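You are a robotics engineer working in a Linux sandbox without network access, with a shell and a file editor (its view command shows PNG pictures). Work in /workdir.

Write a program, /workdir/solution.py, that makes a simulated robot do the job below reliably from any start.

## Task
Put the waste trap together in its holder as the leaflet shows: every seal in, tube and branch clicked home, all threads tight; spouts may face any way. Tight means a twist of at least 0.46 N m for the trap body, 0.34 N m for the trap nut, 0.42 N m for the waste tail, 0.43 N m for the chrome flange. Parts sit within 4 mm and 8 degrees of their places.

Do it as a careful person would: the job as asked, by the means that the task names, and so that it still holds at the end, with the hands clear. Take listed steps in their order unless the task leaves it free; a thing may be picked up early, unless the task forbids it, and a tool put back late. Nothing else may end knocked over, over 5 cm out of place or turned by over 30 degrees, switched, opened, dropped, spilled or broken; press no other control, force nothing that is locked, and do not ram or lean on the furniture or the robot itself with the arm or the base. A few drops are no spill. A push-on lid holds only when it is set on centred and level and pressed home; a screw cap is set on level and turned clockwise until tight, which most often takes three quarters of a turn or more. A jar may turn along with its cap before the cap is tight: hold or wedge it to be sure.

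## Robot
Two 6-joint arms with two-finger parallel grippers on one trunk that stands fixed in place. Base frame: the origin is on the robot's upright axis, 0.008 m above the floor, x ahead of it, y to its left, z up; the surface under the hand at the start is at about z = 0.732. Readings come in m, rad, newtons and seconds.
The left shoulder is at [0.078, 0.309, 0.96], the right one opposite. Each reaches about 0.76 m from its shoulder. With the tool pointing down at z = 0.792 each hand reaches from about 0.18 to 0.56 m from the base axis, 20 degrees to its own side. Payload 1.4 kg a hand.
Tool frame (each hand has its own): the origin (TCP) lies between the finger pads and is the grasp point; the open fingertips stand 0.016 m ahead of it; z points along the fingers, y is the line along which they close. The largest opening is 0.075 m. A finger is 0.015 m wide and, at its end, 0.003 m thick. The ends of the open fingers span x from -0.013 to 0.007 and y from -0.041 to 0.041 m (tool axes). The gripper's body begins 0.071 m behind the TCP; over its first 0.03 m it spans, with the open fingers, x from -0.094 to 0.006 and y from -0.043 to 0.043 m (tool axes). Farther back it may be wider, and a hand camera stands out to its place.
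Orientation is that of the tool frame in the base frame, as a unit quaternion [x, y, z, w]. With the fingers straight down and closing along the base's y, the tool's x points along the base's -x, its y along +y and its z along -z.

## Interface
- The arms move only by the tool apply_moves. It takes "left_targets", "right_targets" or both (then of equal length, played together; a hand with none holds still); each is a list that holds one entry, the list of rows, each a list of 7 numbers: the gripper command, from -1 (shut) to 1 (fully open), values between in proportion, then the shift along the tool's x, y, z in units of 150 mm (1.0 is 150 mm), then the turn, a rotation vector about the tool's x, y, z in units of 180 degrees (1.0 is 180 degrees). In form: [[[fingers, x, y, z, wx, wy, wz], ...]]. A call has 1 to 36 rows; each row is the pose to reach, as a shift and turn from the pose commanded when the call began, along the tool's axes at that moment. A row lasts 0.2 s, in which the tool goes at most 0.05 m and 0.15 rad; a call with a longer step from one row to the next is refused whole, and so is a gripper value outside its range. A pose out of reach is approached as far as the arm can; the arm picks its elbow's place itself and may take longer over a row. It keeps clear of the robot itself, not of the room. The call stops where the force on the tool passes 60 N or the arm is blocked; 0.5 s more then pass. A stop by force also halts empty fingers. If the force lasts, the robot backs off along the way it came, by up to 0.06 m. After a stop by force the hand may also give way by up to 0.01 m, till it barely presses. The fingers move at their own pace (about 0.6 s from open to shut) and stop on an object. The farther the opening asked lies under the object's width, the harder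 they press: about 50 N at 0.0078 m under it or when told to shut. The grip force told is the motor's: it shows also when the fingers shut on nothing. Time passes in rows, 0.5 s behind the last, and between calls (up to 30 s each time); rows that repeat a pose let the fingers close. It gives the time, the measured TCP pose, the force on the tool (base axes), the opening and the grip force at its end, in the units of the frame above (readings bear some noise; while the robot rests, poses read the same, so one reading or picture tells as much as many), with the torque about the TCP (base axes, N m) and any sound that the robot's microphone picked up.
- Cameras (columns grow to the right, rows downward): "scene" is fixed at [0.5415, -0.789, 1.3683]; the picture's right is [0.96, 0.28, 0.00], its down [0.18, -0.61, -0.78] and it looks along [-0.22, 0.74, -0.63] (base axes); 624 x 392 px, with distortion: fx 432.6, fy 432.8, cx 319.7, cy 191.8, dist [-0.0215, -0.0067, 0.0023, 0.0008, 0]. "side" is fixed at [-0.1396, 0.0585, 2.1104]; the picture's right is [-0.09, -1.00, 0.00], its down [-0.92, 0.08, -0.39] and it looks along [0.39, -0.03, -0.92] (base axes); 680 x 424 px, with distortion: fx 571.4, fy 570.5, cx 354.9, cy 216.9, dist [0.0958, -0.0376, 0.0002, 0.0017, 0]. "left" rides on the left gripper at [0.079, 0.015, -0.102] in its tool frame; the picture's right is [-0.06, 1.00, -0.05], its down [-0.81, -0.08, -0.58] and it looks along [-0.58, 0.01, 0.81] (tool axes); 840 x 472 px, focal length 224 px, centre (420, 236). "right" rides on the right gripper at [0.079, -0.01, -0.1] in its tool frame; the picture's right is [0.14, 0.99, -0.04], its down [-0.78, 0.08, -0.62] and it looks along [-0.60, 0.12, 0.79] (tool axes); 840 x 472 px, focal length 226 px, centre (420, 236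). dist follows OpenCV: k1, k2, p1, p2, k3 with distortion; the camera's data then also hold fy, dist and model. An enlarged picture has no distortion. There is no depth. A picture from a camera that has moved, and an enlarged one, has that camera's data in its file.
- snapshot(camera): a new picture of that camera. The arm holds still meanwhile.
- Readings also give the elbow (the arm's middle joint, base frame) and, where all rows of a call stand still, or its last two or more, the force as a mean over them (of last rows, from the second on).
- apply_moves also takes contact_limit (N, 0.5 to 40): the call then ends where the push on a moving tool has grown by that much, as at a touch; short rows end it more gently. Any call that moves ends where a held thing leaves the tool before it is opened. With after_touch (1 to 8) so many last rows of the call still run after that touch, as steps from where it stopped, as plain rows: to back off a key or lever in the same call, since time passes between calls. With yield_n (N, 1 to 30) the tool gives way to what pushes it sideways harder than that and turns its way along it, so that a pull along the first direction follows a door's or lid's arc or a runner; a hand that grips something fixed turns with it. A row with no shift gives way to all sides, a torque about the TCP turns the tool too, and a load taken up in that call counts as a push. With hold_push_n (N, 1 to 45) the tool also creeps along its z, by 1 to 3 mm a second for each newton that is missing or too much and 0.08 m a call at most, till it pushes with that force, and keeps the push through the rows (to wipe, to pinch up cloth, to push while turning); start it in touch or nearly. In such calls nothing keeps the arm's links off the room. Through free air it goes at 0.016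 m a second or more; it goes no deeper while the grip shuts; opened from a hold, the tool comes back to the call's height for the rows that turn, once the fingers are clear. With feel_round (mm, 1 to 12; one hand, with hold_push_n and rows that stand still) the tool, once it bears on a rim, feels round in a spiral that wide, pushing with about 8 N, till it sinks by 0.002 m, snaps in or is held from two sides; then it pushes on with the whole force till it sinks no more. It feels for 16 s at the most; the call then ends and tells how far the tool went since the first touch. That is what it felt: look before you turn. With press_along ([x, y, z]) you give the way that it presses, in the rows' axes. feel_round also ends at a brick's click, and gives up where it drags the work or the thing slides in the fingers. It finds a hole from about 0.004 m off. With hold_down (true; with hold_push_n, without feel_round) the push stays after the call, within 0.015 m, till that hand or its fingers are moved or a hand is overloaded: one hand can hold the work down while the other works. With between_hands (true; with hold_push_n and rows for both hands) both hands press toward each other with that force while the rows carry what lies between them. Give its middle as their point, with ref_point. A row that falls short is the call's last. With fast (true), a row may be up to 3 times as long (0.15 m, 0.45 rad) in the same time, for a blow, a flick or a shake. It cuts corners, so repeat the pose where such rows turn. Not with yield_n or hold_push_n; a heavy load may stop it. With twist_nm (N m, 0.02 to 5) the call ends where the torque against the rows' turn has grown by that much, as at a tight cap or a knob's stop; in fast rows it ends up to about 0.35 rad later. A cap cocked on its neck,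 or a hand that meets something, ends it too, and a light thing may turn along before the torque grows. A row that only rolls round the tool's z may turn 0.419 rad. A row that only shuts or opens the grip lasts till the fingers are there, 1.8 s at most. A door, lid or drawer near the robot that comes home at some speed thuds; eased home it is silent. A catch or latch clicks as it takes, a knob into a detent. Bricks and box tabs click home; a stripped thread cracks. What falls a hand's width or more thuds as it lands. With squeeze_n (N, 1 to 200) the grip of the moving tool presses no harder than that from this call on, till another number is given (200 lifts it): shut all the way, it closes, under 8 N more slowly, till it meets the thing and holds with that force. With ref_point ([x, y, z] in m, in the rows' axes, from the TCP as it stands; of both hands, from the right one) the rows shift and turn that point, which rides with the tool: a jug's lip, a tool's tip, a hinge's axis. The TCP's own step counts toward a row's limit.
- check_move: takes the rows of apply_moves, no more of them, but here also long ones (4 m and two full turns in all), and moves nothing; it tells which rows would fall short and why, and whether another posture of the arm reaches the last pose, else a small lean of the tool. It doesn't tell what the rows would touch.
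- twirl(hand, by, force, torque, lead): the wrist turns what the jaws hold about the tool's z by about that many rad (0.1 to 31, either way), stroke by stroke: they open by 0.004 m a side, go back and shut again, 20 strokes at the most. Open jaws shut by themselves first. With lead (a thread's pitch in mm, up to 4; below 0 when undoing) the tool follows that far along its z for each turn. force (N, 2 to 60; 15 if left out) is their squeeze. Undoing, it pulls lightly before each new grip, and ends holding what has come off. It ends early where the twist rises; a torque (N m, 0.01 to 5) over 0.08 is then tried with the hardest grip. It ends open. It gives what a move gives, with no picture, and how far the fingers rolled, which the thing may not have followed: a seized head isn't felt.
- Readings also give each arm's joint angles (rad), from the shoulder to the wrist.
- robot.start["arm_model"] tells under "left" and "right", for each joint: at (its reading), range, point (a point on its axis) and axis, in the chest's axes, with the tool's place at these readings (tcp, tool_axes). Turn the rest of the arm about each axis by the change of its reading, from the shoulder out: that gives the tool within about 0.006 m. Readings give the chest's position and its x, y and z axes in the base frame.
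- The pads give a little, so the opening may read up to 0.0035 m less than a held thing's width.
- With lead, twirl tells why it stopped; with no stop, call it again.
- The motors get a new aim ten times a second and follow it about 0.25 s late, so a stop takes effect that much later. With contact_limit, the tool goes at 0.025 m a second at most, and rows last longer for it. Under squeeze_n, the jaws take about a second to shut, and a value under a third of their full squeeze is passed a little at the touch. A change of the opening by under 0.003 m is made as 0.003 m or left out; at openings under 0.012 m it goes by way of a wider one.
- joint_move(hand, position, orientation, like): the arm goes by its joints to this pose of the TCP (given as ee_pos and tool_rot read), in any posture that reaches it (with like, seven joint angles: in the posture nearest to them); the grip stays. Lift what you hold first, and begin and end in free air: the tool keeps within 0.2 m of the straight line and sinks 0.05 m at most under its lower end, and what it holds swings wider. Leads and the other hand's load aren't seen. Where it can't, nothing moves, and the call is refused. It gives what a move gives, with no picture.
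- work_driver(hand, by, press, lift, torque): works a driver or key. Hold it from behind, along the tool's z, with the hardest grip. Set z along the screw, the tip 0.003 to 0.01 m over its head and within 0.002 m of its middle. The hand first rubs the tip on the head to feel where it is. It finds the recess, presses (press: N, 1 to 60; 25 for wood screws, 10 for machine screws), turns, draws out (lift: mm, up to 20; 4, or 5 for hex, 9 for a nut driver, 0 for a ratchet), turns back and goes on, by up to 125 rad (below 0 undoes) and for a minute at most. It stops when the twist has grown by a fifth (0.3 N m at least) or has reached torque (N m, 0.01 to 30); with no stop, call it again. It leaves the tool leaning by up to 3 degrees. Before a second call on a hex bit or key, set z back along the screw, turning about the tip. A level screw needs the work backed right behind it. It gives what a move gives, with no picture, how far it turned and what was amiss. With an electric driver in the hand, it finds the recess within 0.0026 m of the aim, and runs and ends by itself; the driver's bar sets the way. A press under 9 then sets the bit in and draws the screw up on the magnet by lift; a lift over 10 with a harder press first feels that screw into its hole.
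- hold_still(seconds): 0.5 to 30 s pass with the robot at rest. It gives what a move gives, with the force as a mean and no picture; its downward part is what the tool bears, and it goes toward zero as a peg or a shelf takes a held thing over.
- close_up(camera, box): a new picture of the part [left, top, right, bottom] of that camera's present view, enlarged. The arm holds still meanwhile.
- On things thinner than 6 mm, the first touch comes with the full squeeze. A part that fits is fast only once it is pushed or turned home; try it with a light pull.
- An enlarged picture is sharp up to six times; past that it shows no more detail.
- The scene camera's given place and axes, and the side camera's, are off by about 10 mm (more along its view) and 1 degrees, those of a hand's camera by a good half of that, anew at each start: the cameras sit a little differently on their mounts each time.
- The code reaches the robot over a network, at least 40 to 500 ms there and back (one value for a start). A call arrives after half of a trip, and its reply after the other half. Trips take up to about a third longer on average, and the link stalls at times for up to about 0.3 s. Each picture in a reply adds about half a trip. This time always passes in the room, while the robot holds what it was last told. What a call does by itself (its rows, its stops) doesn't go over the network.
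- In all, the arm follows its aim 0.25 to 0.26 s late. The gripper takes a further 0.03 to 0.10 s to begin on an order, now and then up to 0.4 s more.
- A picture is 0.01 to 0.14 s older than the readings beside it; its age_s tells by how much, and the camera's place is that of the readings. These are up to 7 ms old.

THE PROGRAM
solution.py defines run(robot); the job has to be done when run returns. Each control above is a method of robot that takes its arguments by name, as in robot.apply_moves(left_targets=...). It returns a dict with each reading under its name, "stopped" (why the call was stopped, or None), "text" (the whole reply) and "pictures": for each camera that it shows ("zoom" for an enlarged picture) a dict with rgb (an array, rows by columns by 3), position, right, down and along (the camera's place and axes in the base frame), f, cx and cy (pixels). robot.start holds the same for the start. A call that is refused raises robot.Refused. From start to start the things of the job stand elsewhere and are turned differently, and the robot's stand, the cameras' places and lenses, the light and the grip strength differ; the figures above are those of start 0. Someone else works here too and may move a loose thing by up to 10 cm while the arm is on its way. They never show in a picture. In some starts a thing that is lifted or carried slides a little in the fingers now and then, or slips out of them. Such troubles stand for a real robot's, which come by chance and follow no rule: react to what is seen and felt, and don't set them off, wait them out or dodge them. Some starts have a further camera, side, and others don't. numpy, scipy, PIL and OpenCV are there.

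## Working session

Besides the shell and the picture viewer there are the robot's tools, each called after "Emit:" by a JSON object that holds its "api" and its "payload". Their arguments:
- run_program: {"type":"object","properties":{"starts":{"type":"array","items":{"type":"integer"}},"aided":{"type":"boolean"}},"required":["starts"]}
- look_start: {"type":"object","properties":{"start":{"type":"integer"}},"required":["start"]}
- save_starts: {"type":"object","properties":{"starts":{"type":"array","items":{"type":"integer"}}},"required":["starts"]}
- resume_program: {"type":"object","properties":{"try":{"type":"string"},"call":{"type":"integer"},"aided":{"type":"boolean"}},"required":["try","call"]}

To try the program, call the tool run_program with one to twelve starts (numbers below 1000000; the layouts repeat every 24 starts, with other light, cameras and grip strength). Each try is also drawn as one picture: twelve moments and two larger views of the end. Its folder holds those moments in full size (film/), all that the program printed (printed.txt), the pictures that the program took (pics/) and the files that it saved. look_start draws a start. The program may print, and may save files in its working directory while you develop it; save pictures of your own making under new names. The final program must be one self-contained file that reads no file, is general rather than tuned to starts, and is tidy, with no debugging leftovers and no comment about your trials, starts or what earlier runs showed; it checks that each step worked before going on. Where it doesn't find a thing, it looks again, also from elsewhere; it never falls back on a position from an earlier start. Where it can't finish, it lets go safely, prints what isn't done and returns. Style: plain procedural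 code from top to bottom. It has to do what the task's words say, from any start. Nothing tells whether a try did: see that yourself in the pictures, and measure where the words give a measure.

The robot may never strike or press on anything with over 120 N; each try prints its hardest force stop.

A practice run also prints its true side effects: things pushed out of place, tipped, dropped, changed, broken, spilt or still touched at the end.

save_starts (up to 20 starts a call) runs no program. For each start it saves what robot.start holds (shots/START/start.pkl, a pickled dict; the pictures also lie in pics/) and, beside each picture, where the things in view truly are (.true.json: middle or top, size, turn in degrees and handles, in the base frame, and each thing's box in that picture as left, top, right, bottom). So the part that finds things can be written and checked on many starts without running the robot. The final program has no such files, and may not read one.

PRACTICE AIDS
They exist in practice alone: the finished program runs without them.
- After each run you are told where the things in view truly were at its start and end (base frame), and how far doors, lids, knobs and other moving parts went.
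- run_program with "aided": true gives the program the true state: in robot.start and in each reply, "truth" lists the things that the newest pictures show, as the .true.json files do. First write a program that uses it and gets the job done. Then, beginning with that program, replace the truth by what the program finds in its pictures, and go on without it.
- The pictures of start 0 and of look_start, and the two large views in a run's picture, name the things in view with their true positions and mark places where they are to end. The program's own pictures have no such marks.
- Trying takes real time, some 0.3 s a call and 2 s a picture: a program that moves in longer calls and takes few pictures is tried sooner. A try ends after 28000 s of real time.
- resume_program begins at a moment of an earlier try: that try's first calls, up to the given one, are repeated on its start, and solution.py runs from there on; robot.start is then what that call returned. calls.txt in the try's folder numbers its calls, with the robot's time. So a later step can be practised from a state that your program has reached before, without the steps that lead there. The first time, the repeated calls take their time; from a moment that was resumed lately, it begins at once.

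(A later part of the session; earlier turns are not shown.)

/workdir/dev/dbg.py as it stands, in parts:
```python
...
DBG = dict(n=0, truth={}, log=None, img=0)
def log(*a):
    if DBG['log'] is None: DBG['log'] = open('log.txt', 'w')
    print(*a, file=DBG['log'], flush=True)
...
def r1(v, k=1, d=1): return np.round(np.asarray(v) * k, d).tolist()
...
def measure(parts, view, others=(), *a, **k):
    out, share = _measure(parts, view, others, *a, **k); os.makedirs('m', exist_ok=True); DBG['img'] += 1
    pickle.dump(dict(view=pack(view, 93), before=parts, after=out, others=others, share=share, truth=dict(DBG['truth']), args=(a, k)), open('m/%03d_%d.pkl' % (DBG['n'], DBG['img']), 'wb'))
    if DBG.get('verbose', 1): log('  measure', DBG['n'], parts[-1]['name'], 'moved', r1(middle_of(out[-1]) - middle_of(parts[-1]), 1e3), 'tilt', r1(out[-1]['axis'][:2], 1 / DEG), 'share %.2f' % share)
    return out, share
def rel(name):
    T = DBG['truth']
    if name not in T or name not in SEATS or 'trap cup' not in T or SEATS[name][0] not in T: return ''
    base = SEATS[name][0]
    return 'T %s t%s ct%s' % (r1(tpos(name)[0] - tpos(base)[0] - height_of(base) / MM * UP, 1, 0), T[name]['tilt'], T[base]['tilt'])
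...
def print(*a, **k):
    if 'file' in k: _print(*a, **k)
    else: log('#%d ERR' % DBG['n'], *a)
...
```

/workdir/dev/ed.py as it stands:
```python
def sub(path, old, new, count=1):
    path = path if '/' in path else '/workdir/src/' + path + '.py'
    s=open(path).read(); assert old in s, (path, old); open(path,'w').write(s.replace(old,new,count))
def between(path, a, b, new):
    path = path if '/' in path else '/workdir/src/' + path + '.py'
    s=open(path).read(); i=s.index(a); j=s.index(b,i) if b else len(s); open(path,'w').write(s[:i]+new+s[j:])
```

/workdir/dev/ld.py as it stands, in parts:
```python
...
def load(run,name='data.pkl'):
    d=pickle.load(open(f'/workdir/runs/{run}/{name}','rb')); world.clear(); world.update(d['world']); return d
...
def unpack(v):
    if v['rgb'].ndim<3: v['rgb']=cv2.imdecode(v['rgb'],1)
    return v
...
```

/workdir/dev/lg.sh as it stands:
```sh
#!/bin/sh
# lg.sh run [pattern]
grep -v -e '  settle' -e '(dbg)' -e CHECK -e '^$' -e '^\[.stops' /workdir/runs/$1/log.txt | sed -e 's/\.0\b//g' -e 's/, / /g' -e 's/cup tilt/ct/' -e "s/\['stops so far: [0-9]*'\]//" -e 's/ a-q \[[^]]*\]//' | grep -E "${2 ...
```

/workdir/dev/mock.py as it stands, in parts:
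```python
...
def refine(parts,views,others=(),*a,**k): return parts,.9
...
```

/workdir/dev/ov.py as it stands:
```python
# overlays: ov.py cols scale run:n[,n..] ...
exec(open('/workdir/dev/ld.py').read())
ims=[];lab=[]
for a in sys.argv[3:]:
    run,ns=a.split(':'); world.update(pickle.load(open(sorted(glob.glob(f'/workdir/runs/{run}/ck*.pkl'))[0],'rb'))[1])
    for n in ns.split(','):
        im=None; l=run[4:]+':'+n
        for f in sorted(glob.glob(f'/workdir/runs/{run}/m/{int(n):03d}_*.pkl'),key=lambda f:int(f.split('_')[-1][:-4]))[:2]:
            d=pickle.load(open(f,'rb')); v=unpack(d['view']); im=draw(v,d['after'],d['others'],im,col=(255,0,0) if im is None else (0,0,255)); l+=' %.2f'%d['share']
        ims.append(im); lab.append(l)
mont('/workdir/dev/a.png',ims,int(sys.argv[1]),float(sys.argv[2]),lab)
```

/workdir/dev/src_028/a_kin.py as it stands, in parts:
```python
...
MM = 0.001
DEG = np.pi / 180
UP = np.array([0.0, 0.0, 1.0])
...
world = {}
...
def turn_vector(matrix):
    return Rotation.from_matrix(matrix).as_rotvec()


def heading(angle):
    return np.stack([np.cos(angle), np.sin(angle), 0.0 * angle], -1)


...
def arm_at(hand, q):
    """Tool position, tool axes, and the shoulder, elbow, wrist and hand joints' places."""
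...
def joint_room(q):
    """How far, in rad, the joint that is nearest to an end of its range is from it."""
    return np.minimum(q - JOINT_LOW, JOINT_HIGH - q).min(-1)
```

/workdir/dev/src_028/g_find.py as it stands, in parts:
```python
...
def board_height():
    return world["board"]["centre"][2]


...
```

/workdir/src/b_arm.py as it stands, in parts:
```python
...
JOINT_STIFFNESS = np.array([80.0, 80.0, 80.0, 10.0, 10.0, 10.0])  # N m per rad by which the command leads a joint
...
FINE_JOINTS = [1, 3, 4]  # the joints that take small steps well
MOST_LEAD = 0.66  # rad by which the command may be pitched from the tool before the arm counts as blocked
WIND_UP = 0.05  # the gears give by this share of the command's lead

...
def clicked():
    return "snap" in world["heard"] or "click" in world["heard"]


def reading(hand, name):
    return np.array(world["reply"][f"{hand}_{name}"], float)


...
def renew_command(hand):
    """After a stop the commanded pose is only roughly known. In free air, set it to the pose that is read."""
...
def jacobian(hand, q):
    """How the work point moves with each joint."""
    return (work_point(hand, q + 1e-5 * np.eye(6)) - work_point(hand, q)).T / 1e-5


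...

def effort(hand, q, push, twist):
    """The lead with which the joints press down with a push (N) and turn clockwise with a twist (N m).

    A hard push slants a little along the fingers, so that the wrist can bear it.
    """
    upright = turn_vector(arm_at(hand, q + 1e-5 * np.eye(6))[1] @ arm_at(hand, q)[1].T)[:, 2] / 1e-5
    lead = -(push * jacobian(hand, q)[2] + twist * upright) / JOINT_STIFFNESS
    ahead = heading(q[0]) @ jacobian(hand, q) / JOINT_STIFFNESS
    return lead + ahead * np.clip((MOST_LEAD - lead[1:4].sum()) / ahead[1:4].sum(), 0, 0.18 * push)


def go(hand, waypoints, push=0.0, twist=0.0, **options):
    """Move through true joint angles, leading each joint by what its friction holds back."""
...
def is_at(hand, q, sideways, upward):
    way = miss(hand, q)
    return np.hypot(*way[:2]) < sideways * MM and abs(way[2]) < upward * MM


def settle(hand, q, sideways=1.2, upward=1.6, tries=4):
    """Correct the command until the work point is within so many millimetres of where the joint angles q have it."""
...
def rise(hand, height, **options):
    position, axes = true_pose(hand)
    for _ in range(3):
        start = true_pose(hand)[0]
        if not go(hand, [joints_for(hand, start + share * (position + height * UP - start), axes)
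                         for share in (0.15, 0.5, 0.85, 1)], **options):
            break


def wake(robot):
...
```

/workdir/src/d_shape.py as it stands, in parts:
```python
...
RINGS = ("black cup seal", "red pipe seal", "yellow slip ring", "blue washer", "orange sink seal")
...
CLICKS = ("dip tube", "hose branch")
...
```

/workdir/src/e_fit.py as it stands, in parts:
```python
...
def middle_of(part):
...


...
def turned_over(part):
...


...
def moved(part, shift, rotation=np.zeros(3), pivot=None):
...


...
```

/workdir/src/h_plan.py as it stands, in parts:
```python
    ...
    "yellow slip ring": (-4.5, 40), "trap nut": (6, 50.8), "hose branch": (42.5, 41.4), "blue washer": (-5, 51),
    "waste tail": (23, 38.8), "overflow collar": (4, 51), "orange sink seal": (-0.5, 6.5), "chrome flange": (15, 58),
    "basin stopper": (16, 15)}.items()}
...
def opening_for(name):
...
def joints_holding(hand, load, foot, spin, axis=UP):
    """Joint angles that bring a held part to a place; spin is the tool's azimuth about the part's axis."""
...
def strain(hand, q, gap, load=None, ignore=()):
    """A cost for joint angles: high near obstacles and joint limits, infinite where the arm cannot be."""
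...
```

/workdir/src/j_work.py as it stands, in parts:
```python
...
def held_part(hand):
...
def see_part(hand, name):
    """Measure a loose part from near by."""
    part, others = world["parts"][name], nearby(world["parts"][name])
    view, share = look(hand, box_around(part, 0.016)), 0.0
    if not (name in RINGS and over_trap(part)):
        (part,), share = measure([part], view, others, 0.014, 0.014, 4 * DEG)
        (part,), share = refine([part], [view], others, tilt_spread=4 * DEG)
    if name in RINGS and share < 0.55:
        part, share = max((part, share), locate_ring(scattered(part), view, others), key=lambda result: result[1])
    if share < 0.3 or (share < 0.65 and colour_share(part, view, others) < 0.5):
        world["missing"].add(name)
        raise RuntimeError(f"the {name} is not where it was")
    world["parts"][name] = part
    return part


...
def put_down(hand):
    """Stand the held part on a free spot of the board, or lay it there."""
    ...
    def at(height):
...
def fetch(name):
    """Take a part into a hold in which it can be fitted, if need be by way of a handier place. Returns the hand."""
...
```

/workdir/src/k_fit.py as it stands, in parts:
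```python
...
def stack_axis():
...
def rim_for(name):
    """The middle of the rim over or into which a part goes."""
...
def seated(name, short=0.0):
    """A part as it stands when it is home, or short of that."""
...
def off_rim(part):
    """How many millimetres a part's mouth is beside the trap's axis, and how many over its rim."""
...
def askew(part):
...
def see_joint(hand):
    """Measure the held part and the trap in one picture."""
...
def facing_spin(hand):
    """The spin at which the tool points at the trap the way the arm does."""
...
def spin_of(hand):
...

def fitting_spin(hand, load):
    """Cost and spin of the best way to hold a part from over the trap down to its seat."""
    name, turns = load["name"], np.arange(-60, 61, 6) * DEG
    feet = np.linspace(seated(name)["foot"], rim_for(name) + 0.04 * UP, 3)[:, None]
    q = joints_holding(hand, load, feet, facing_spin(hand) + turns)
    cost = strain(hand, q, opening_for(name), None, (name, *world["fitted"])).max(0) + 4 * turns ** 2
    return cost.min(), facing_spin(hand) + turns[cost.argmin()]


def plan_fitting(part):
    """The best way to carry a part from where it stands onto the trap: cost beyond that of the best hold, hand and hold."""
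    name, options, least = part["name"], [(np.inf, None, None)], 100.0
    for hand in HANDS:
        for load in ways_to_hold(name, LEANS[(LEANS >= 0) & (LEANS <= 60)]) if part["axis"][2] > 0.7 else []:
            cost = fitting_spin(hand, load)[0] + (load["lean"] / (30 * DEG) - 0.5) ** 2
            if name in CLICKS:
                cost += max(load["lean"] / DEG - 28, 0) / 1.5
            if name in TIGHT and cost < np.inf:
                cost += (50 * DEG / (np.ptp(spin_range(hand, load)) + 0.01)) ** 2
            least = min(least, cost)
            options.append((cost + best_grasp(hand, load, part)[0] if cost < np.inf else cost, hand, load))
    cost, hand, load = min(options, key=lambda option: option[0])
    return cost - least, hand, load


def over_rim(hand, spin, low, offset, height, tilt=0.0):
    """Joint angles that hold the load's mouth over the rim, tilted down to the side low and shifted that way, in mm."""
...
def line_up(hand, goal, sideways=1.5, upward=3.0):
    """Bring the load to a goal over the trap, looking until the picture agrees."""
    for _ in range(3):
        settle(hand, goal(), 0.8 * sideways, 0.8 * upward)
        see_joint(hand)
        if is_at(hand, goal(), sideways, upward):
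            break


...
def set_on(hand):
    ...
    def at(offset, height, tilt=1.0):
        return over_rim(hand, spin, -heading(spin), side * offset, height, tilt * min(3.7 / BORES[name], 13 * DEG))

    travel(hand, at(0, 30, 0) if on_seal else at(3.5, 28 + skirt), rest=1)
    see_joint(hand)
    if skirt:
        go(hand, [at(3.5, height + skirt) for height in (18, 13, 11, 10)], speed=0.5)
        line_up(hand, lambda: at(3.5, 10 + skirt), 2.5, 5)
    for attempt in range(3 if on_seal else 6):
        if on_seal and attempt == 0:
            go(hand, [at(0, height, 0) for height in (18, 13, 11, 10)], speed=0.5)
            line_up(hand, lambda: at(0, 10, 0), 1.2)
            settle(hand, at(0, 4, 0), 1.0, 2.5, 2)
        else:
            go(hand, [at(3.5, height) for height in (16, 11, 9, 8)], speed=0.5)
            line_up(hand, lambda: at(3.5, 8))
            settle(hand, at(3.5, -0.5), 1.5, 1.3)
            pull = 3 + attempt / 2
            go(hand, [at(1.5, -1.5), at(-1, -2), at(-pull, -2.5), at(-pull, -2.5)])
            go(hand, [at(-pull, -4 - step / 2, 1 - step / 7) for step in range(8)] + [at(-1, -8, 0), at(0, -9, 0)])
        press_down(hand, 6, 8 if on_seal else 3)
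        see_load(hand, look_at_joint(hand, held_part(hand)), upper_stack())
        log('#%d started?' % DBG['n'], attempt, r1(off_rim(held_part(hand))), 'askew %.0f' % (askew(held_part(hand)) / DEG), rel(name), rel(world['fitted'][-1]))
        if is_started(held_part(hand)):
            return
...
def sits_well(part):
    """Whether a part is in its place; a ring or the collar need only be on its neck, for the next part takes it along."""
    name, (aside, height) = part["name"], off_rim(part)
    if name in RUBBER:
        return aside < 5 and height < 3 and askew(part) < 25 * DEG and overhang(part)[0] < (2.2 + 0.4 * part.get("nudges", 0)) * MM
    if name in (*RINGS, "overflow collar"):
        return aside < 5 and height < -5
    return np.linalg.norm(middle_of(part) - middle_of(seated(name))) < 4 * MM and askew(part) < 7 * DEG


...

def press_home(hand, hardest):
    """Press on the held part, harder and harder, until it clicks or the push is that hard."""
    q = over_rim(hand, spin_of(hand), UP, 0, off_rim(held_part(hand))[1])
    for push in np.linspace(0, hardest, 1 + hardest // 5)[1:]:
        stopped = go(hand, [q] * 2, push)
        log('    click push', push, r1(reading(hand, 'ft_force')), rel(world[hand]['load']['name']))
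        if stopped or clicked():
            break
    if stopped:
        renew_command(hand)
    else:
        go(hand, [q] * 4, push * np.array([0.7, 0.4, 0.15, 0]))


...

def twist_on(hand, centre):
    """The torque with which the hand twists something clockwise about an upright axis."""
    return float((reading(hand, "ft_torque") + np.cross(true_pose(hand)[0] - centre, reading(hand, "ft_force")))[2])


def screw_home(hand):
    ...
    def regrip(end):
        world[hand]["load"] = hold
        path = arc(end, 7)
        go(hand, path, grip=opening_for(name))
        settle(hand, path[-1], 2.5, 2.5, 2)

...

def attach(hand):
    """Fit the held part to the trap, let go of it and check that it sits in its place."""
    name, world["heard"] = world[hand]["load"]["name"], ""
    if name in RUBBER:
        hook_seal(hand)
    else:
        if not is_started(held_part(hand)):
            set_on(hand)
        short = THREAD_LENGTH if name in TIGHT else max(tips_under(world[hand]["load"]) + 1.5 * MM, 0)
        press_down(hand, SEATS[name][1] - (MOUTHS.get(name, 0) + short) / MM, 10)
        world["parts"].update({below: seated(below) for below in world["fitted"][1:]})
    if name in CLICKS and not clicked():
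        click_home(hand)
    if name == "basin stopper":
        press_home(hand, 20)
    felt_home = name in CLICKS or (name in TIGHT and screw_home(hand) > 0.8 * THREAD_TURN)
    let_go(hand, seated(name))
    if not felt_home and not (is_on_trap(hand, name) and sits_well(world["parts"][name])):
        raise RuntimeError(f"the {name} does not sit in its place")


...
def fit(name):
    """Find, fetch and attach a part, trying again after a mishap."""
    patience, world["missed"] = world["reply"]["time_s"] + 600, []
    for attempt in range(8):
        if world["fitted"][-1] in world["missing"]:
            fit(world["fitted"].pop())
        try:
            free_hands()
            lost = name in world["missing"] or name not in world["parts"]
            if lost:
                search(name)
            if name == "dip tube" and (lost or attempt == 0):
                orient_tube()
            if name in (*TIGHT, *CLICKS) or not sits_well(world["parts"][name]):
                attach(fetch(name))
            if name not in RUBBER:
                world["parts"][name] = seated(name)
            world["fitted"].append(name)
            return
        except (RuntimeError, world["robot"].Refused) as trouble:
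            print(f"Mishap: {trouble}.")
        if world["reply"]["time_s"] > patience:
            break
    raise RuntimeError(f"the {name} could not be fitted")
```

View /workdir/dev/a.png

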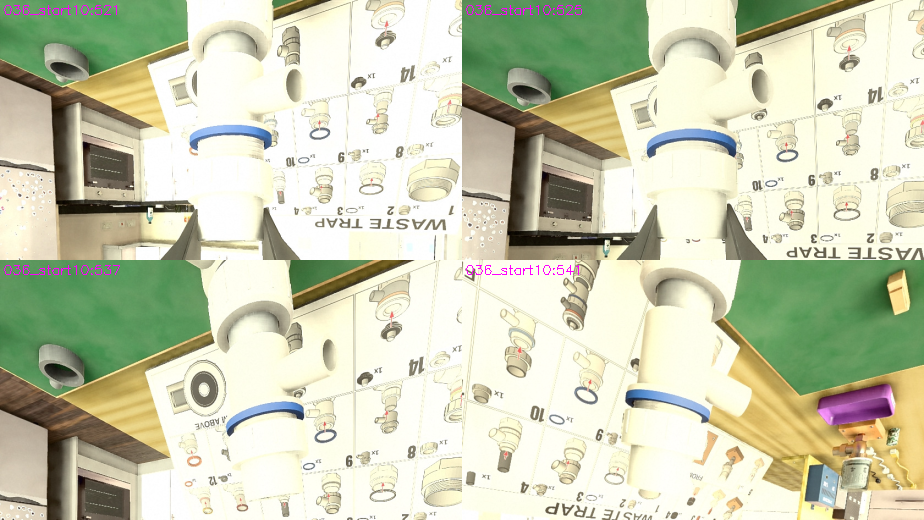

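```bash
cd /workdir && sh dev/lg.sh 036_start8 '.' 170 | awk '/PICK overflow/{f=1} f' | head -9; echo; sh dev/lg.sh 036_start20 '.' 150 | awk '/PICK blue/{f=1} f' | head -12;  awk '/PICK blue/{f=1} f' runs/036_start20/log.txt | grep settle | head -8; ls runs/036_start8/m | awk -F_ '$1>405 && $1<425' | tr '\n' ' '; echo;  ls runs/036_start20/m | awk -F_ '$1>395 && $1<440' | tr '\n' ' '
```

```text
#404 PICK overflow collar right lean 25 0 t 754
#409 ERR Mishap: the overflow collar is not where it was.
  guesses [([546 -403 742] [0 0 1] 0.48) ([592 -273 772] [-0.8 -0.6 0] 0.14) ([539 -389 768] [-0.8 -0.6 0] 0.12) ([525 -457 774] [-1 0 0] 0.03)]
#415 PICK overflow collar right lean 25 0 t 778
#417 ERR Mishap: the overflow collar is not where it was.
  guesses [([545 -403 742] [0 0 1] 0.47) ([592 -272 772] [-0.8 -0.6 0] 0.13) ([514 -389 774] [1 0 0] 0.12) ([402 -496 746] [0 0 1] 0.03)]
#423 PICK overflow collar right lean 25 0 t 797
#425 ERR Mishap: the overflow collar is not where it was.
  guesses [([545 -403 742] [0 0 1] 0.47) ([594 -270 770] [-0.8 -0.6 0] 0.12) ([514 -389 774] [1 0 0] 0.11) ([477 -498 770] [0.2 1 0] 0.03)]

#391 PICK blue washer right lean 20 0 t 705
#400 picked gap 48.6 off [0.1 0.2 3.5] [0.2 0.3 -0.1]
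#408 PICK blue washer left lean 30 0 t 731
#420 ERR Mishap: the grasp missed the blue washer.
#420 PICK blue washer left lean 45 0 t 753
#430 ERR Mishap: the grasp missed the blue washer.
#430 PICK blue washer left lean 20 0 t 764
#436 ERR Mishap: the grasp missed the blue washer.
#436 PICK blue washer left lean 40 0 t 773
#447 ERR Mishap: the grasp missed the blue washer.
#447 PICK blue washer left lean 20 0 t 787
#453 ERR Mishap: the grasp missed the blue washer.
  settle 1 [0.7, 1.5, 4.8] [0.4, -0.4, -0.2]
  settle 6 [1.9, -1.6, 6.5] [0.7, -0.2, 1.8]
  settle 6 [-0.2, -0.8, 2.8] [3.0, -0.7, 2.1]
  settle 1 [4.6, -2.0, 7.1] [1.6, -0.1, 1.5]
  settle 6 [-0.9, -0.4, 2.2] [-1.0, 0.0, 1.4]
  settle 1 [3.7, -0.8, 6.4] [0.9, 0.5, 1.3]
  settle 6 [-2.2, 0.1, 3.1] [3.6, 0.3, 2.7]
  settle 2 [0.9, 0.8, 2.4] [0.2, -0.1, 0.5]
409_103.pkl 417_104.pkl 
400_101.pkl 402_102.pkl 411_103.pkl 422_104.pkl 432_105.pkl 438_106.pkl 
```

```bash
cd /workdir && python3 dev/ov.py 2 0.55 036_start8:409,417 036_start20:411,438; awk '/PICK blue/{f=1} f' runs/036_start20/log.txt | cut -c1-90 | sed -n '14,40p'; cat > dev/x.py <<'E'
exec(open('/workdir/dev/ld.py').read())
for f in ['036_start8/m/409_103','036_start8/m/417_104','036_start20/m/411_103','036_start20/m/438_106']:
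    d=pickle.load(open(f'/workdir/runs/{f}.pkl','rb')); n=d['after'][0]['name']
    print(d['before'][0]['foot'],d['after'][0]['foot'],d['after'][0]['axis'],d['share'],d['truth'][n]['centre'],d['truth'][n]['foot_top_z'],d['truth']['green work board']['foot_top_z'])
for s in (8,20):
    world.update(pickle.load(open(f'/workdir/dev/sv/{s}.pkl','rb'))[1]); print(board_height())
E
python3 dev/x.py
```

```text
  settle 6 [-0.9, -0.4, 2.2] [-1.0, 0.0, 1.4]
#447 ERR Mishap: the grasp missed the blue washer.
#447 PICK blue washer left lean 20 0 t 787
  settle 1 [3.7, -0.8, 6.4] [0.9, 0.5, 1.3]
#453 ERR Mishap: the grasp missed the blue washer.
#453 PICK blue washer right lean 50 0 t 795
  settle 6 [-2.2, 0.1, 3.1] [3.6, 0.3, 2.7]
#464 ERR Mishap: the grasp missed the blue washer.
#464 PICK blue washer right lean 15 0 t 814
  settle 2 [0.9, 0.8, 2.4] [0.2, -0.1, 0.5]
#471 ERR Mishap: the grasp missed the blue washer.
#471 PICK blue washer right lean 30 0 t 825
  settle 1 [0.2, 0.1, 3.9] [0.1, 0.0, 0.4]
#477 ERR Mishap: the grasp missed the blue washer.
RESULT blue washer T [-69.0, -148.0, -188.0] t0 ct0 seat 15.5 t 834 23:10:34
#477 ERR Stopped: the blue washer could not be fitted. Not done: blue washer, waste tail, 
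FINAL {'black': 'T [0.0, 0.0, -16.0] t0 ct0', 'body': 'T [-0.0, 0.0, -13.0] t0 ct0', 'tube
[ 0.549 -0.401  0.744] [ 0.547 -0.401  0.741] [ 0.019 -0.009  1.   ] 0.22876241931954858 [0.538, -0.384, 0.76] [0.737, 0.783] [0.74, 0.767]
[ 0.546 -0.403  0.742] [ 0.546 -0.401  0.742] [ 0.023 -0.021  1.   ] 0.21749836686558957 [0.538, -0.384, 0.76] [0.737, 0.783] [0.74, 0.767]
[0.426 0.002 0.746] [0.429 0.001 0.743] [0.022 0.002 1.   ] 0.8324354268260692 [0.443, 0.017, 0.756] [0.754, 0.758] [0.743, 0.77]
[0.437 0.005 0.743] [0.436 0.003 0.743] [0.022 0.005 1.   ] 0.8875150877494342 [0.451, 0.022, 0.756] [0.754, 0.758] [0.743, 0.77]
0.744
0.744
```

View /workdir/dev/a.png

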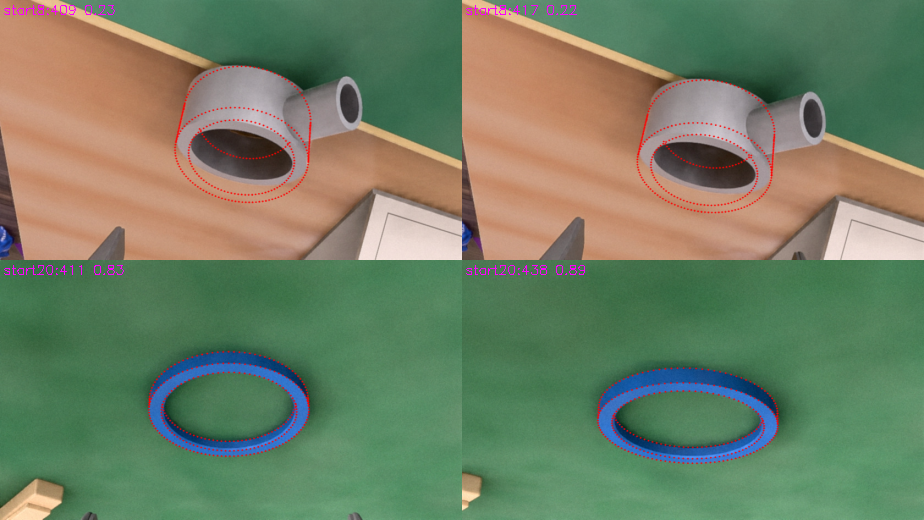

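```bash
cd /workdir && for r in runs/03[1-6]_start*; do sh dev/lg.sh $(basename $r) 'PICK|picked|ERR|RESULT' 100 | awk -v r=$(basename $r) '/PICK/{n=$3; c[n]++; s[n]=s[n]" "substr($(NF-5),1,1)$(NF-3)} /picked/{s[n]=s[n]":g"$4"z"$8} /ERR Mishap/{s[n]=s[n]":"$5$6$7} END{for(k in c) if(c[k]>1 && k~/black|red|yellow|blue|orange/) print r,k,s[k]}'; done | cut -c1-170; python3 -c "
import pickle
d=pickle.load(open('/workdir/runs/036_start8/m/409_103.pkl','rb'));print(d['truth']['overflow collar'],d['truth']['green work board'])"; grep -n FINGER_OUTLINE -A2 src/e_fit.py | head -20
```

```text
031_start0 black  r20:g3.2z0.9]:blackcupseal r20:g3.8z-0]:blackcupseal r15:graspmissedthe r15:graspmissedthe r15:graspmissedthe r15:graspmissedthe r15:graspmissedthe r15:
031_start1 red  r52:g2.8z2]:redpipeseal r50:graspmissedthe r50:redpipeseal r45:graspmissedthe r50:graspmissedthe r50:graspmissedthe
031_start1 yellow  r35:g38.4z1.8]:yellowslipring r40:graspmissedthe r40:graspmissedthe r40:graspmissedthe r40:graspmissedthe r40:graspmissedthe r40:graspmissedthe r40:gra
031_start1 black  r30:g1.9z1.4]:blackcupseal r30:g3.1z2.1]
031_start14 yellow  r40:g38.1z-2]:yellowslipring r30:graspmissedthe l58:graspmissedthe l60:graspmissedthe r40:graspmissedthe l-30:graspmissedthe l-30:graspmissedthe l-30:
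031_start15 black  l20:g3.3z-0.4]:blackcupseal l20:g4.9z1.3]:blackcupseal
031_start16 red  l20:g3.8z1.8]:redpipeseal l20:graspmissedthe l10:graspmissedthe l15:graspmissedthe l10:graspmissedthe l10:graspmissedthe l15:graspmissedthe l10:graspmiss
031_start5 black  l30:g1.6z0.2]:blackcupseal l30:g2.8z-1.3]
033_start12 orange  l30:g6.5z1]:orangesinkseal l30:g5z2.1]
033_start12 red  l25:graspmissedthe l40:g2.5z0.2]
033_start12 yellow  l25:g37.4z-0.6]:yellowslipring l25:g38.2z4.1]
033_start14 yellow  r40:g38.1z-0.2]:yellowslipring r25:g37.8z4.7]
036_start10 yellow  l35:g38.4z-1.9]:yellowslipring l35:g38.1z3.2]
036_start11 orange  r30:g6.5z0.3] l45:g6.3z1.5]
036_start19 yellow  r40:g38.6z0.9]:yellowslipring r40:g37.2z3.4]
036_start20 blue  r20:g48.6z3.5] l30:graspmissedthe l45:graspmissedthe l20:graspmissedthe l40:graspmissedthe l20:graspmissedthe r50:graspmissedthe r15:graspmissedthe r30:
036_start9 red  l45:redpipeseal l45:g3.2z0.3]
{'name': 'overflow collar', 'centre': [0.538, -0.384, 0.76], 'size': [0.07, 0.051, 0.02], 'yaw': 142.0, 'tilt': 18, 'foot_top_z': [0.737, 0.783]} {'name': 'green work board', 'centre': [0.399, -0.083, 0.754], 'size': [0.76, 0.345, 0.027], 'yaw': -98.0, 'tilt': 0, 'foot_top_z': [0.74, 0.767]}grep: /workdir/runs/032_start0/log.txt: No such file or directory
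```

```bash
cd /workdir && sed -n '/^def fit_edges/,$p' src/e_fit.py
```

```text
def fit_edges(sightings, pivot, shift_spread, tilt_spread, reaches=(1.5, 1.0, 0.7, 0.5, 0.4), finder=nearest_edges):
    """Shift and turn about the pivot that bring edges (view, points, directions) onto those in the pictures.

    The third result is the share of the edges that were found.
    """
    spread, total = np.r_[np.broadcast_to(shift_spread, 3), np.broadcast_to(tilt_spread, 3)], np.zeros(6)
    sightings = [sighting for sighting in sightings if len(sighting[1]) >= 10]
    if not sightings:
        return total[:3], total[3:], 0.0
    for reach in reaches:
        matrix, slopes, misses, weights = turn(total[3:]), [], [], []
        for view, points, directions in sightings:
            levers, scale = (points - pivot) @ matrix.T, pixels_per_metre(view, pivot)
            points = pivot + total[:3] + levers
            pixels, normals = project(view, points), edge_normals(view, points, directions @ matrix.T)
            miss, clear = finder(view, pixels, normals, max(reach * MM * scale, 1.0 + reach))
            slope = np.transpose([((project(view, points + 1e-5 * e) - pixels) * normals).sum(1) * 1e5 for e in np.eye(3)])
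            blur = max(0.35 * reach * MM * scale, 0.5)
            slopes.append(np.c_[slope, np.cross(levers, slope)] / blur)
            misses.append(miss / blur)
            weights.append(clear)
        slopes, misses, weights, step = np.concatenate(slopes), np.concatenate(misses), np.concatenate(weights), np.zeros(6)
        for _ in range(4):
            weighted = slopes * (0.3 * weights / (1 + (misses - slopes @ step) ** 2) ** 2)[:, None]
            step = np.linalg.solve(weighted.T @ slopes + np.diag(spread ** -2.0), weighted.T @ misses - total / spread ** 2)
        total += step
    return total[:3], total[3:], float(np.mean(np.minimum(2 * weights, 1) * (np.abs(misses - slopes @ step) < 1.5)))


def group_edges(parts, view, others, spacing=1.5 * MM):
    edges = [visible_edges(part, view, [p for p in (*parts, *others) if p is not part], spacing) for part in parts]
    return np.concatenate([e[0] for e in edges]), np.concatenate([e[1] for e in edges])


def refine(parts, views, others=(), shift_spread=5 * MM, tilt_spread=0.5 * DEG, **options):
    """Move a rigid group of parts onto the edges in the views. Returns it and the share of its edges that were found."""
    pivot = middle_of(parts[-1])
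    sightings = [(view, *group_edges(parts, view, others)) for view in views]
    shift, rotation, share = fit_edges(sightings, pivot, shift_spread, tilt_spread, **options)
    return [moved(part, shift, rotation, pivot) for part in parts], share


def measure(parts, view, others=(), sideways=8 * MM, depth=8 * MM, tilt_spread=0.5 * DEG):
    """Find a rigid group of parts near where it is expected in a view."""
    shift = rough_shift(view, *group_edges(parts, view, others, 2 * MM), sideways, depth)
    return refine([moved(part, shift) for part in parts], [view], others, tilt_spread=tilt_spread)
```

```bash
cd /workdir && for s in 10 19; do sh dev/lg.sh 036_start$s '.' 125 | sed -n '/RESULT dip/,/RESULT yellow/p' | grep -E 'started|on trap|ERR|RESULT|PICK' ; echo; done; for s in 4 6 7 8 9 11 18 20 21 22; do sh dev/lg.sh 036_start$s '.' 125 | sed -n '/RESULT dip/,/RESULT yellow/p' | grep -E 'started|RESULT red' | sed -e 's/seat.*//' -e 's/#[0-9]* started?//' -e 's/RESULT red pipe seal//'| tr '\n' ' '; echo; done
```

```text
RESULT dip tube T [0 -1 -27] t0 ct0 seat 26.5 t 533 22:52:39
#230 PICK red pipe seal left lean 35 1 t 533
#254 on trap red pipe seal [2.1 -3.7] 15 0.58 oh 2.7 T [0 2 -3] t14 ct0
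#265 on trap red pipe seal [2.2 -3.8] 15 0.55 oh 2.7 T [0 2 -3] t14 ct0
#275 on trap red pipe seal [2.1 -3.7] 15 0.59 oh 2.7 T [1 2 -3] t14 ct0
RESULT red pipe seal T [1 2 -3] t14 ct0 seat 43.5 t 598 22:54:36
#275 PICK yellow slip ring left lean 35 0 t 598
#308 started? 0 [1.2 3.9] askew 1 T [-1 -4 4] t0 ct0 T [0 2 -3] t14 ct0
#330 started? 1 [3.7 -1.1] askew 7 T [5 -2 -1] t6 ct0 T [-1 1 -6] t2 ct0
#346 started? 2 [4 -0.1] askew 1 T [6 -2 0] t1 ct0 T [0 0 -8] t9 ct0
#348 ERR Mishap: the yellow slip ring would not start on the dip tube.
#357 on trap red pipe seal [0.8 -8.9] 9 0.62 oh -1000 T [0 0 -8] t9 ct0
RESULT red pipe seal T [0 0 -8] t9 ct0 seat 43.5 t 717 23:01:53
#357 PICK yellow slip ring left lean 35 0 t 717
#379 started? 0 [2 -5] askew 2 T [-1 0 -5] t1 ct0 T [0 0 -10] t1 ct0
#388 on trap yellow slip ring [0.4 -38.1] 0 0.57 oh -1000 T [0 0 -38] t0 ct0
RESULT yellow slip ring T [0 0 -38] t0 ct0 seat 38.5 t 760 23:04:59

RESULT dip tube T [0 1 -27] t0 ct0 seat 26.5 t 457 22:49:42
#223 PICK red pipe seal left lean 45 -1 t 457
#250 on trap red pipe seal [0.6 -4.2] 5 0.68 oh -1000 T [0 0 -3] t5 ct0
RESULT red pipe seal T [0 0 -3] t5 ct0 seat 43.5 t 498 22:51:17
#250 PICK yellow slip ring right lean 40 0 t 498
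#274 started? 0 [3.1 -3] askew 2 T [1 0 -2] t2 ct0 T [0 0 -7] t2 ct0
#296 started? 1 [8.7 -1.9] askew 3 T [6 4 0] t3 ct0 T [0 0 -7] t1 ct0
#315 started? 2 [3.8 -0.7] askew 1 T [4 6 0] t0 ct0 T [0 0 -8] t4 ct0
#317 ERR Mishap: the yellow slip ring would not start on the dip tube.
#328 on trap red pipe seal [0.9 -8.8] 5 0.65 oh -1000 T [-1 0 -8] t4 ct0
RESULT red pipe seal T [-1 0 -8] t4 ct0 seat 43.5 t 605 22:57:29
#328 PICK yellow slip ring right lean 40 0 t 605
#354 started? 0 [0.7 -6] askew 1 T [0 1 -6] t1 ct0 T [-1 0 -10] t1 ct0
#366 on trap yellow slip ring [0.9 -37.8] 0 0.56 oh -1000 T [0 -1 -38] t0 ct0
RESULT yellow slip ring T [0 -1 -38] t0 ct0 seat 38.5 t 655 23:00:25

 T [1 1 -4] t14 ct0   0 [1.8 -0.2] askew 2 T [0 -4 -1] t1 ct0 T [0 0 -7] t6 ct0  1 [1.9 -10.8] askew 2 T [1 0 -10] t1 ct0 T [0 0 -17] t6 ct0 
 T [0 1 -4] t10 ct0   0 [1.8 0.1] askew 1 T [3 -3 0] t0 ct0 T [0 0 -7] t9 ct0  1 [3.5 -9.8] askew 1 T [0 0 -11] t1 ct0 T [0 0 -18] t9 ct0 
 T [0 1 -5] t8 ct0   0 [0.6 -5.2] askew 0 T [0 -1 -5] t0 ct0 T [0 0 -14] t11 ct0 
 T [0 -1 -1] t10 ct0   0 [0.7 -6.9] askew 1 T [0 0 -6] t1 ct0 T [0 -1 -14] t9 ct0 
 T [1 1 -3] t7 ct0   0 [1.1 -1.4] askew 3 T [2 0 -2] t3 ct0 T [0 0 -10] t10 ct0  1 [7.6 -1] askew 8 T [2 1 -1] t4 ct1 T [-1 -1 -11] t2 ct1  2 [4 -5.5] askew 0 T [0 0 -5] t0 ct0 T [0 0 -14] t9 ct0 
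 T [0 1 -4] t13 ct0   0 [3.8 -5.6] askew 2 T [-1 -1 -6] t1 ct0 T [-1 0 -13] t5 ct0 
 T [0 -2 -1] t13 ct0   0 [1.6 2.6] askew 1 T [2 1 2] t0 ct0 T [0 0 -8] t13 ct0  1 [0.7 -6.1] askew 0 T [0 0 -6] t1 ct0 T [-1 0 -10] t1 ct0 
 T [-1 1 -0] t13 ct0   0 [3.2 1.2] askew 0 T [3 -1 1] t3 ct0 T [0 0 -7] t9 ct0  1 [1.1 -1.7] askew 1 T [-1 0 -2] t1 ct1 T [1 0 -8] t6 ct1  2 [1.1 -6.9] askew 1 T [1 0 -7] t1 ct0 T [0 0 -14] t8 ct0 
 T [0 1 -5] t19 ct0   0 [0.9 0.1] askew 1 T [0 -2 -1] t1 ct0 T [0 0 -8] t9 ct0  1 [1.2 -7.2] askew 0 T [1 0 -8] t0 ct0 T [0 0 -15] t8 ct0 
 T [0 1 -3] t9 ct0   0 [1.4 0.4] askew 0 T [1 -3 0] t1 ct0 T [1 0 -7] t12 ct0  1 [3 -8.3] askew 1 T [-1 -1 -9] t1 ct0 T [-1 0 -16] t6 ct0 
```

```bash
cd /workdir && for r in runs/036_start*; do sh dev/lg.sh $(basename $r) 'PICK|started|RESULT' 200 | awk -v r=$(basename $r) 'BEGIN{printf "%s ", substr(r,10)} /PICK/{n=$3$4; a=""} /started/{a=$3} /RESULT/{t=$(NF-1); printf "%s:%s(%d) ", substr($2$3,1,5), a, t-t0; t0=t} END{print ""}'; done; grep -h 'on trap basin' runs/036_start*/log.txt | sed -e 's/\.0\b//g' -e 's/oh [-0-9.]*//' | cut -c1-90
```

```text
10 black:(222) trapb:0(145) diptu:0(166) redpi:(65) redpi:2(119) yello:0(43) trapn:0(163) hoseb:0(44) bluew:0(31) waste:0(99) 
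11 black:(204) trapb:0(122) diptu:0(77) redpi:(85) yello:0(33) trapn:0(123) hoseb:0(34) bluew:0(24) waste:0(128) overf:0(66) orang:(76) chrom:0(131) basin:0(36) 
18 black:(211) trapb:0(110) diptu:0(108) redpi:(30) yello:1(50) trapn:0(134) hoseb:0(31) bluew:0(23) waste:0(129) overf:0(29) orang:(23) chrom:0(112) basin:(100) 
19 black:(213) trapb:0(151) diptu:0(93) redpi:(41) redpi:2(107) yello:0(50) trapn:0(171) hoseb:(279) 
20 black:(228) trapb:0(116) diptu:0(108) redpi:(33) yello:2(75) trapn:0(110) hoseb:0(35) bluew:(129) 
21 black:(186) trapb:0(119) diptu:0(68) redpi:(93) yello:1(52) trapn:0(113) hoseb:0(29) bluew:0(37) waste:0(119) overf:0(31) orang:(50) chrom:0(117) basin:(187) 
22 black:(254) trapb:2(202) diptu:0(133) redpi:(34) yello:1(56) trapn:0(129) hoseb:0(52) bluew:0(32) waste:0(133) overf:0(37) orang:(36) chrom:0(145) basin:0(45) 
4 black:(210) trapb:0(127) diptu:0(113) redpi:(32) yello:1(49) trapn:0(125) hoseb:0(37) bluew:0(27) waste:0(139) overf:0(34) orang:(45) chrom:0(127) basin:0(44) 
6 black:(194) trapb:0(126) diptu:0(80) redpi:(36) yello:1(52) trapn:0(118) hoseb:0(37) bluew:0(33) waste:0(115) overf:0(30) orang:(32) chrom:0(150) basin:0(45) 
7 black:(197) trapb:0(119) diptu:0(84) redpi:(32) yello:0(44) trapn:0(126) hoseb:0(35) bluew:0(27) waste:0(124) overf:0(34) orang:(29) chrom:0(119) basin:(232) 
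8 black:(200) trapb:0(103) diptu:0(93) redpi:(28) yello:0(32) trapn:0(110) hoseb:0(29) bluew:0(28) waste:0(131) overf:(137) 
9 black:(251) trapb:0(155) diptu:0(119) redpi:(106) yello:2(124) trapn:0(177) hoseb:0(51) bluew:0(46) waste:0(184) overf:0(41) orang:(61) chrom:0(211) basin:0(63) 
#641 on trap basin stopper [0.1, -9.5] 0 0.57  T [0, 0, -10] t1 ct0
#590 on trap basin stopper [0.7, -5.7] 1 0.56  T [0, 0, -5] t2 ct0
#610 on trap basin stopper [0.7, -5.7] 0 0.53  T [0, 0, -6] t0 ct0
#631 on trap basin stopper [0.7, -5.9] 0 0.55  T [0, 0, -6] t0 ct0
#651 on trap basin stopper [0.7, -6] 1 0.56  T [0, 0, -6] t0 ct0
#634 on trap basin stopper [1.4, -5.3] 1 0.58  T [0, -1, -6] t0 ct0
#655 on trap basin stopper [1.6, -5.3] 1 0.57  T [-1, -1, -6] t1 ct0
#675 on trap basin stopper [1.5, -5.5] 1 0.6  T [0, 0, -6] t1 ct0
#695 on trap basin stopper [1.2, -5.7] 0 0.62  T [0, 0, -6] t0 ct0
#716 on trap basin stopper [1.4, -5.9] 0 0.62  T [0, 0, -6] t0 ct0
#735 on trap basin stopper [1.2, -6] 0 0.57  T [0, -1, -6] t0 ct0
#691 on trap basin stopper [0.4, -9.8] 0 0.61  T [0, 0, -10] t0 ct0
#626 on trap basin stopper [1, -9.7] 1 0.53  T [1, 1, -10] t1 ct0
#601 on trap basin stopper [0.5, -6.5] 1 0.53  T [0, 0, -6] t0 ct0
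#550 on trap basin stopper [0.5, -5.2] 1 0.58  T [0, 1, -5] t1 ct0
#572 on trap basin stopper [0.5, -5.2] 0 0.63  T [0, 0, -6] t0 ct0
#591 on trap basin stopper [0.4, -5.3] 0 0.63  T [0, 0, -6] t0 ct0
#612 on trap basin stopper [0.2, -5.5] 1 0.59  T [0, 0, -6] t1 ct0
#637 on trap basin stopper [0.4, -5.5] 1 0.62  T [0, 0, -6] t1 ct0
#657 on trap basin stopper [0.2, -5.7] 1 0.57  T [0, 0, -6] t1 ct0
#679 on trap basin stopper [0.3, -5.6] 1 0.64  T [0, 0, -6] t1 ct0
#701 on trap basin stopper [0.3, -5.8] 1 0.62  T [0, 0, -6] t1 ct0
#778 on trap basin stopper [0.5, -10.1] 0 0.65  T [0, 0, -11] t0 ct0
```

```bash
cd /workdir && cat > dev/x.py <<'E'
import glob,re,numpy as np
R=[]
for f in glob.glob('/workdir/runs/036_start*/log.txt'):
    L=open(f).read().split('\n')
    for a,b in zip(L,L[1:]):
        if a.startswith('  stroke') and b.startswith('  settle'):
            R.append([float(x) for x in re.findall(r'-?\d+\.?\d*',b)])
R=np.array(R); np.set_printoptions(precision=1,suppress=True)
print(len(R),np.bincount(R[:,0].astype(int))); print('before',R[:,1:4].mean(0),R[:,1:4].std(0),R[:,1:4].min(0),R[:,1:4].max(0)); print('after',R[:,4:].mean(0),R[:,4:].std(0),R[:,4:].min(0),R[:,4:].max(0))
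print(R[(R[:,6]<-2.5)|(R[:,4]<-2.6)])
R=[]
for f in glob.glob('/workdir/runs/036_start*/log.txt'):
    for b in open(f):
        if b.startswith('  settle'): R.append([float(x) for x in re.findall(r'-?\d+\.?\d*',b)])
R=np.array(R); print(len(R),np.bincount(R[:,0].astype(int)))
E
python3 dev/x.py
```

```text
360 [ 91 160 109]
before [0.8 0.1 3.1] [1.2 0.7 1.4] [-5.4 -1.7 -4.3] [4.5 2.9 6.4]
after [ 0.2 -0.3  0.8] [1.2 0.7 1.4] [-5.6 -2.3 -6.3] [3.4 1.9 2.5]
[[ 2.  -0.3 -0.8  2.9 -1.4  0.6 -2.6]
 [ 2.   1.5 -1.3  4.  -3.2  1.2 -6.3]
 [ 2.   0.9  0.8  4.   1.1 -1.6 -3.3]
 [ 2.   0.2 -1.5  3.8 -1.8  1.2 -2.6]
 [ 2.   0.3 -0.9  4.6 -2.9  0.7  0.1]
 [ 2.   0.4  0.2  3.8 -4.  -0.3 -4. ]
 [ 2.   1.9 -0.5  5.9 -1.2  0.3 -3.5]
 [ 2.   0.8 -0.5  4.7  0.1 -0.3 -3.2]
 [ 2.   2.3 -0.6  4.7 -2.5  1.2 -3.7]
 [ 2.   1.1 -0.8  5.6  3.  -0.3 -2.6]
 [ 2.   0.5 -1.1  3.1 -5.6 -0.6 -1.1]
 [ 2.   1.3 -0.3  3.4 -2.6 -0.6 -3. ]
 [ 2.  -0.8 -0.5  3.5 -3.5  0.6 -4. ]]
1008 [171 372 255  73 108  12  16   1]
```

```bash
cd /workdir && cp -r src dev/src_bak_036 && cat > dev/x.py <<'E'
exec(open('/workdir/dev/ed.py').read())
sub('b_arm','''MOST_LEAD = 0.66  # rad by which the command may be pitched from the tool before the arm counts as blocked
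''','')
between('b_arm','def effort(','def go(','''def effort(hand, q, push, twist):
    """The lead with which the joints press down with a push (N) and turn clockwise with a twist (N m).

    The push is aimed a little outward, because the arm draws back as the work gives.
    """
    upright = turn_vector(arm_at(hand, q + 1e-5 * np.eye(6))[1] @ arm_at(hand, q)[1].T)[:, 2] / 1e-5
    force = 0.05 * max(push - 10, 0) * heading(q[0]) - push * UP
    return (force @ jacobian(hand, q) - twist * upright) / JOINT_STIFFNESS


''')
between('k_fit','def press_home(','def twist_on(','''def press_home(hand, push):
    """Press once on the held part, with a push that rises and falls without a pause."""
    q = over_rim(hand, spin_of(hand), UP, 0, off_rim(held_part(hand))[1])
    pushes = np.r_[np.linspace(0, push - 3, int(push / 5))[1:], push - 1.5, push, push * np.array([0.75, 0.5, 0.3, 0.12, 0])]
    stopped = go(hand, [q] * len(pushes), pushes)
    log('#%d pressed' % DBG['n'], push, r1(off_rim(held_part(hand))), r1(reading(hand, 'ft_force')), rel(world[hand]['load']['name']))
    if stopped:
        renew_command(hand)


def click_home(hand):
    """Press the held part until it clicks. A dip tube that does not is upside down, and is taken out again."""
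    name, spin, height = world[hand]["load"]["name"], spin_of(hand), off_rim(held_part(hand))[1]
    for push in (20, 34, 46, 54, 60):
        press_home(hand, push)
        if clicked():
            return
    if name == "dip tube":
        go(hand, [over_rim(hand, spin, UP, 0, out) for out in np.linspace(height, 25, 12)])
        put_down(hand)
        world["parts"][name] = turned_over(world["parts"][name])
    raise RuntimeError(f"the {name} did not click")


''')
between('k_fit','def fitting_spin(','def plan_fitting(','''def fitting_spin(hand, load, spare=0.0):
    """Cost and spin of the best way to hold a part from over the trap down to its seat, with some reach to spare."""
    name, turns = load["name"], np.arange(-60, 61, 6) * DEG
    feet = np.linspace(seated(name)["foot"], rim_for(name) + 0.04 * UP, 3)[:, None]
    q = joints_holding(hand, load, feet, facing_spin(hand) + turns)
    stretched = joints_holding(hand, load, feet + spare * heading(facing_spin(hand)), facing_spin(hand) + turns)
    cost = np.where(joint_room(stretched) > 0, strain(hand, q, opening_for(name), None, (name, *world["fitted"])), np.inf).max(0)
    best = (np.minimum(cost, 1000) + 4 * turns ** 2).argmin()
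    return cost[best] + 4 * turns[best] ** 2, facing_spin(hand) + turns[best]


''')
sub('k_fit','''fitting_spin(hand, load)[0] + (load["lean"] / (30 * DEG) - 0.5) ** 2
            if name in CLICKS:
                cost += max(load["lean"] / DEG - 28, 0) / 1.5''','''fitting_spin(hand, load, 8 * MM)[0] + (load["lean"] / (30 * DEG) - 0.5) ** 2
            if name in (*CLICKS, "basin stopper"):
                cost += max(load["lean"] / DEG - 30, 0) / 4''')
sub('k_fit','settle(hand, path[-1], 2.5, 2.5, 2)','settle(hand, path[-1], 2.5, 2.5, 6)')
sub('k_fit','''    for _ in range(3):
        settle(hand, goal(), 0.8 * sideways, 0.8 * upward)
        see_joint(hand)
        if is_at(hand, goal(), sideways, upward):
            break
''','''    for _ in range(3):
        settle(hand, goal(), 0.8 * sideways, 0.8 * upward)
        see_joint(hand)
        if is_at(hand, goal(), sideways, upward):
            break
    return is_at(hand, goal(), 6, 9)
''')
sub('k_fit','''    """Bring the load to a goal over the trap, looking until the picture agrees."""''','''    """Bring the load to a goal over the trap, looking until the picture agrees. False if it stays far off."""''')
sub('k_fit','''    for attempt in range(3 if on_seal else 6):
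        if on_seal and attempt == 0:
            go(hand, [at(0, height, 0) for height in (18, 13, 11, 10)], speed=0.5)
            line_up(hand, lambda: at(0, 10, 0), 1.2)
            settle(hand, at(0, 4, 0), 1.0, 2.5, 2)
        else:
            go(hand, [at(3.5, height) for height in (16, 11, 9, 8)], speed=0.5)
            line_up(hand, lambda: at(3.5, 8))
''','''    for attempt in range(4 if on_seal else 6):
        if on_seal and attempt < (3 if name in RINGS else 1):
            go(hand, [at(0, height, 0) for height in (18, 13, 11, 10)], speed=0.5)
            if not line_up(hand, lambda: at(0, 10, 0), 1.2):
                continue
            settle(hand, at(0, 4 - min(attempt, 1), 0), 1.0, 2.5, 3)
        else:
            go(hand, [at(3.5, height) for height in (16, 11, 9, 8)], speed=0.5)
            if not line_up(hand, lambda: at(3.5, 8)):
                continue
''')
sub('k_fit','''    return np.linalg.norm(middle_of(part) - middle_of(seated(name))) < 4 * MM and askew(part) < 7 * DEG''','''    return aside < 4 and abs((part["foot"] - seated(name)["foot"]) @ stack_axis()) < 2 * MM and askew(part) < 7 * DEG''')
sub('k_fit','def attach(hand):','def attach(hand, attempt):')
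sub('k_fit','press_home(hand, 20)','press_home(hand, min(44 + 8 * attempt, 60))')
sub('k_fit','attach(fetch(name))','attach(fetch(name), attempt)')
sub('h_plan','"waste tail": (23, 38.8), "overflow collar": (4, 51)','"waste tail": (25, 38.8), "overflow collar": (5.5, 51)')
sub('j_work','''        (part,), share = measure([part], view, others, 0.014, 0.014, 4 * DEG)
        (part,), share = refine([part], [view], others, tilt_spread=4 * DEG)
''','''        for guess in [part] + [moved(part, 0, 14 * DEG * way) for way in heading(np.arange(8) * np.pi / 4)]:
            (seen,), edges = refine(measure([guess], view, others, 0.014, 0.014, 4 * DEG)[0], [view], others, tilt_spread=4 * DEG)
            part, share = (seen, edges) if edges > 1.15 * share else (part, share)
            if share > 0.55:
                break
''')
E
python3 dev/x.py; cat > dev/x.py <<'E'
exec(open('/workdir/dev/ld.py').read())
world.update(pickle.load(open('/workdir/dev/sv/8.pkl','rb'))[1]); world['missing']=set()
for f in ['036_start8/m/409_103','036_start8/m/417_104']:
    d=pickle.load(open(f'/workdir/runs/{f}.pkl','rb')); v=unpack(d['view']); look=lambda *a:v
    world['parts']['overflow collar']=d['before'][0]; t=time.time(); p=see_part('right','overflow collar'); print(p['foot'],p['axis'],p['spout'],refine([p],[v])[1],time.time()-t)
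E
python3 dev/x.py; cat dev/mk.sh
```

```text
[ 0.541 -0.4    0.739] [ 0.318 -0.04   0.947] [-0.744  0.608  0.276] 0.6858454338413229 0.1632065773010254
[ 0.541 -0.4    0.739] [ 0.318 -0.04   0.947] [-0.694  0.671  0.261] 0.6905946878829688 0.14888691902160645
#!/bin/sh
# usage: mk.sh dev/eN.py  -> solution.py = src + debug hooks + experiment
cd /workdir; cat src/[a-z]_*.py dev/dbg.py "$@" > solution.py; python3 -m py_compile solution.py
```

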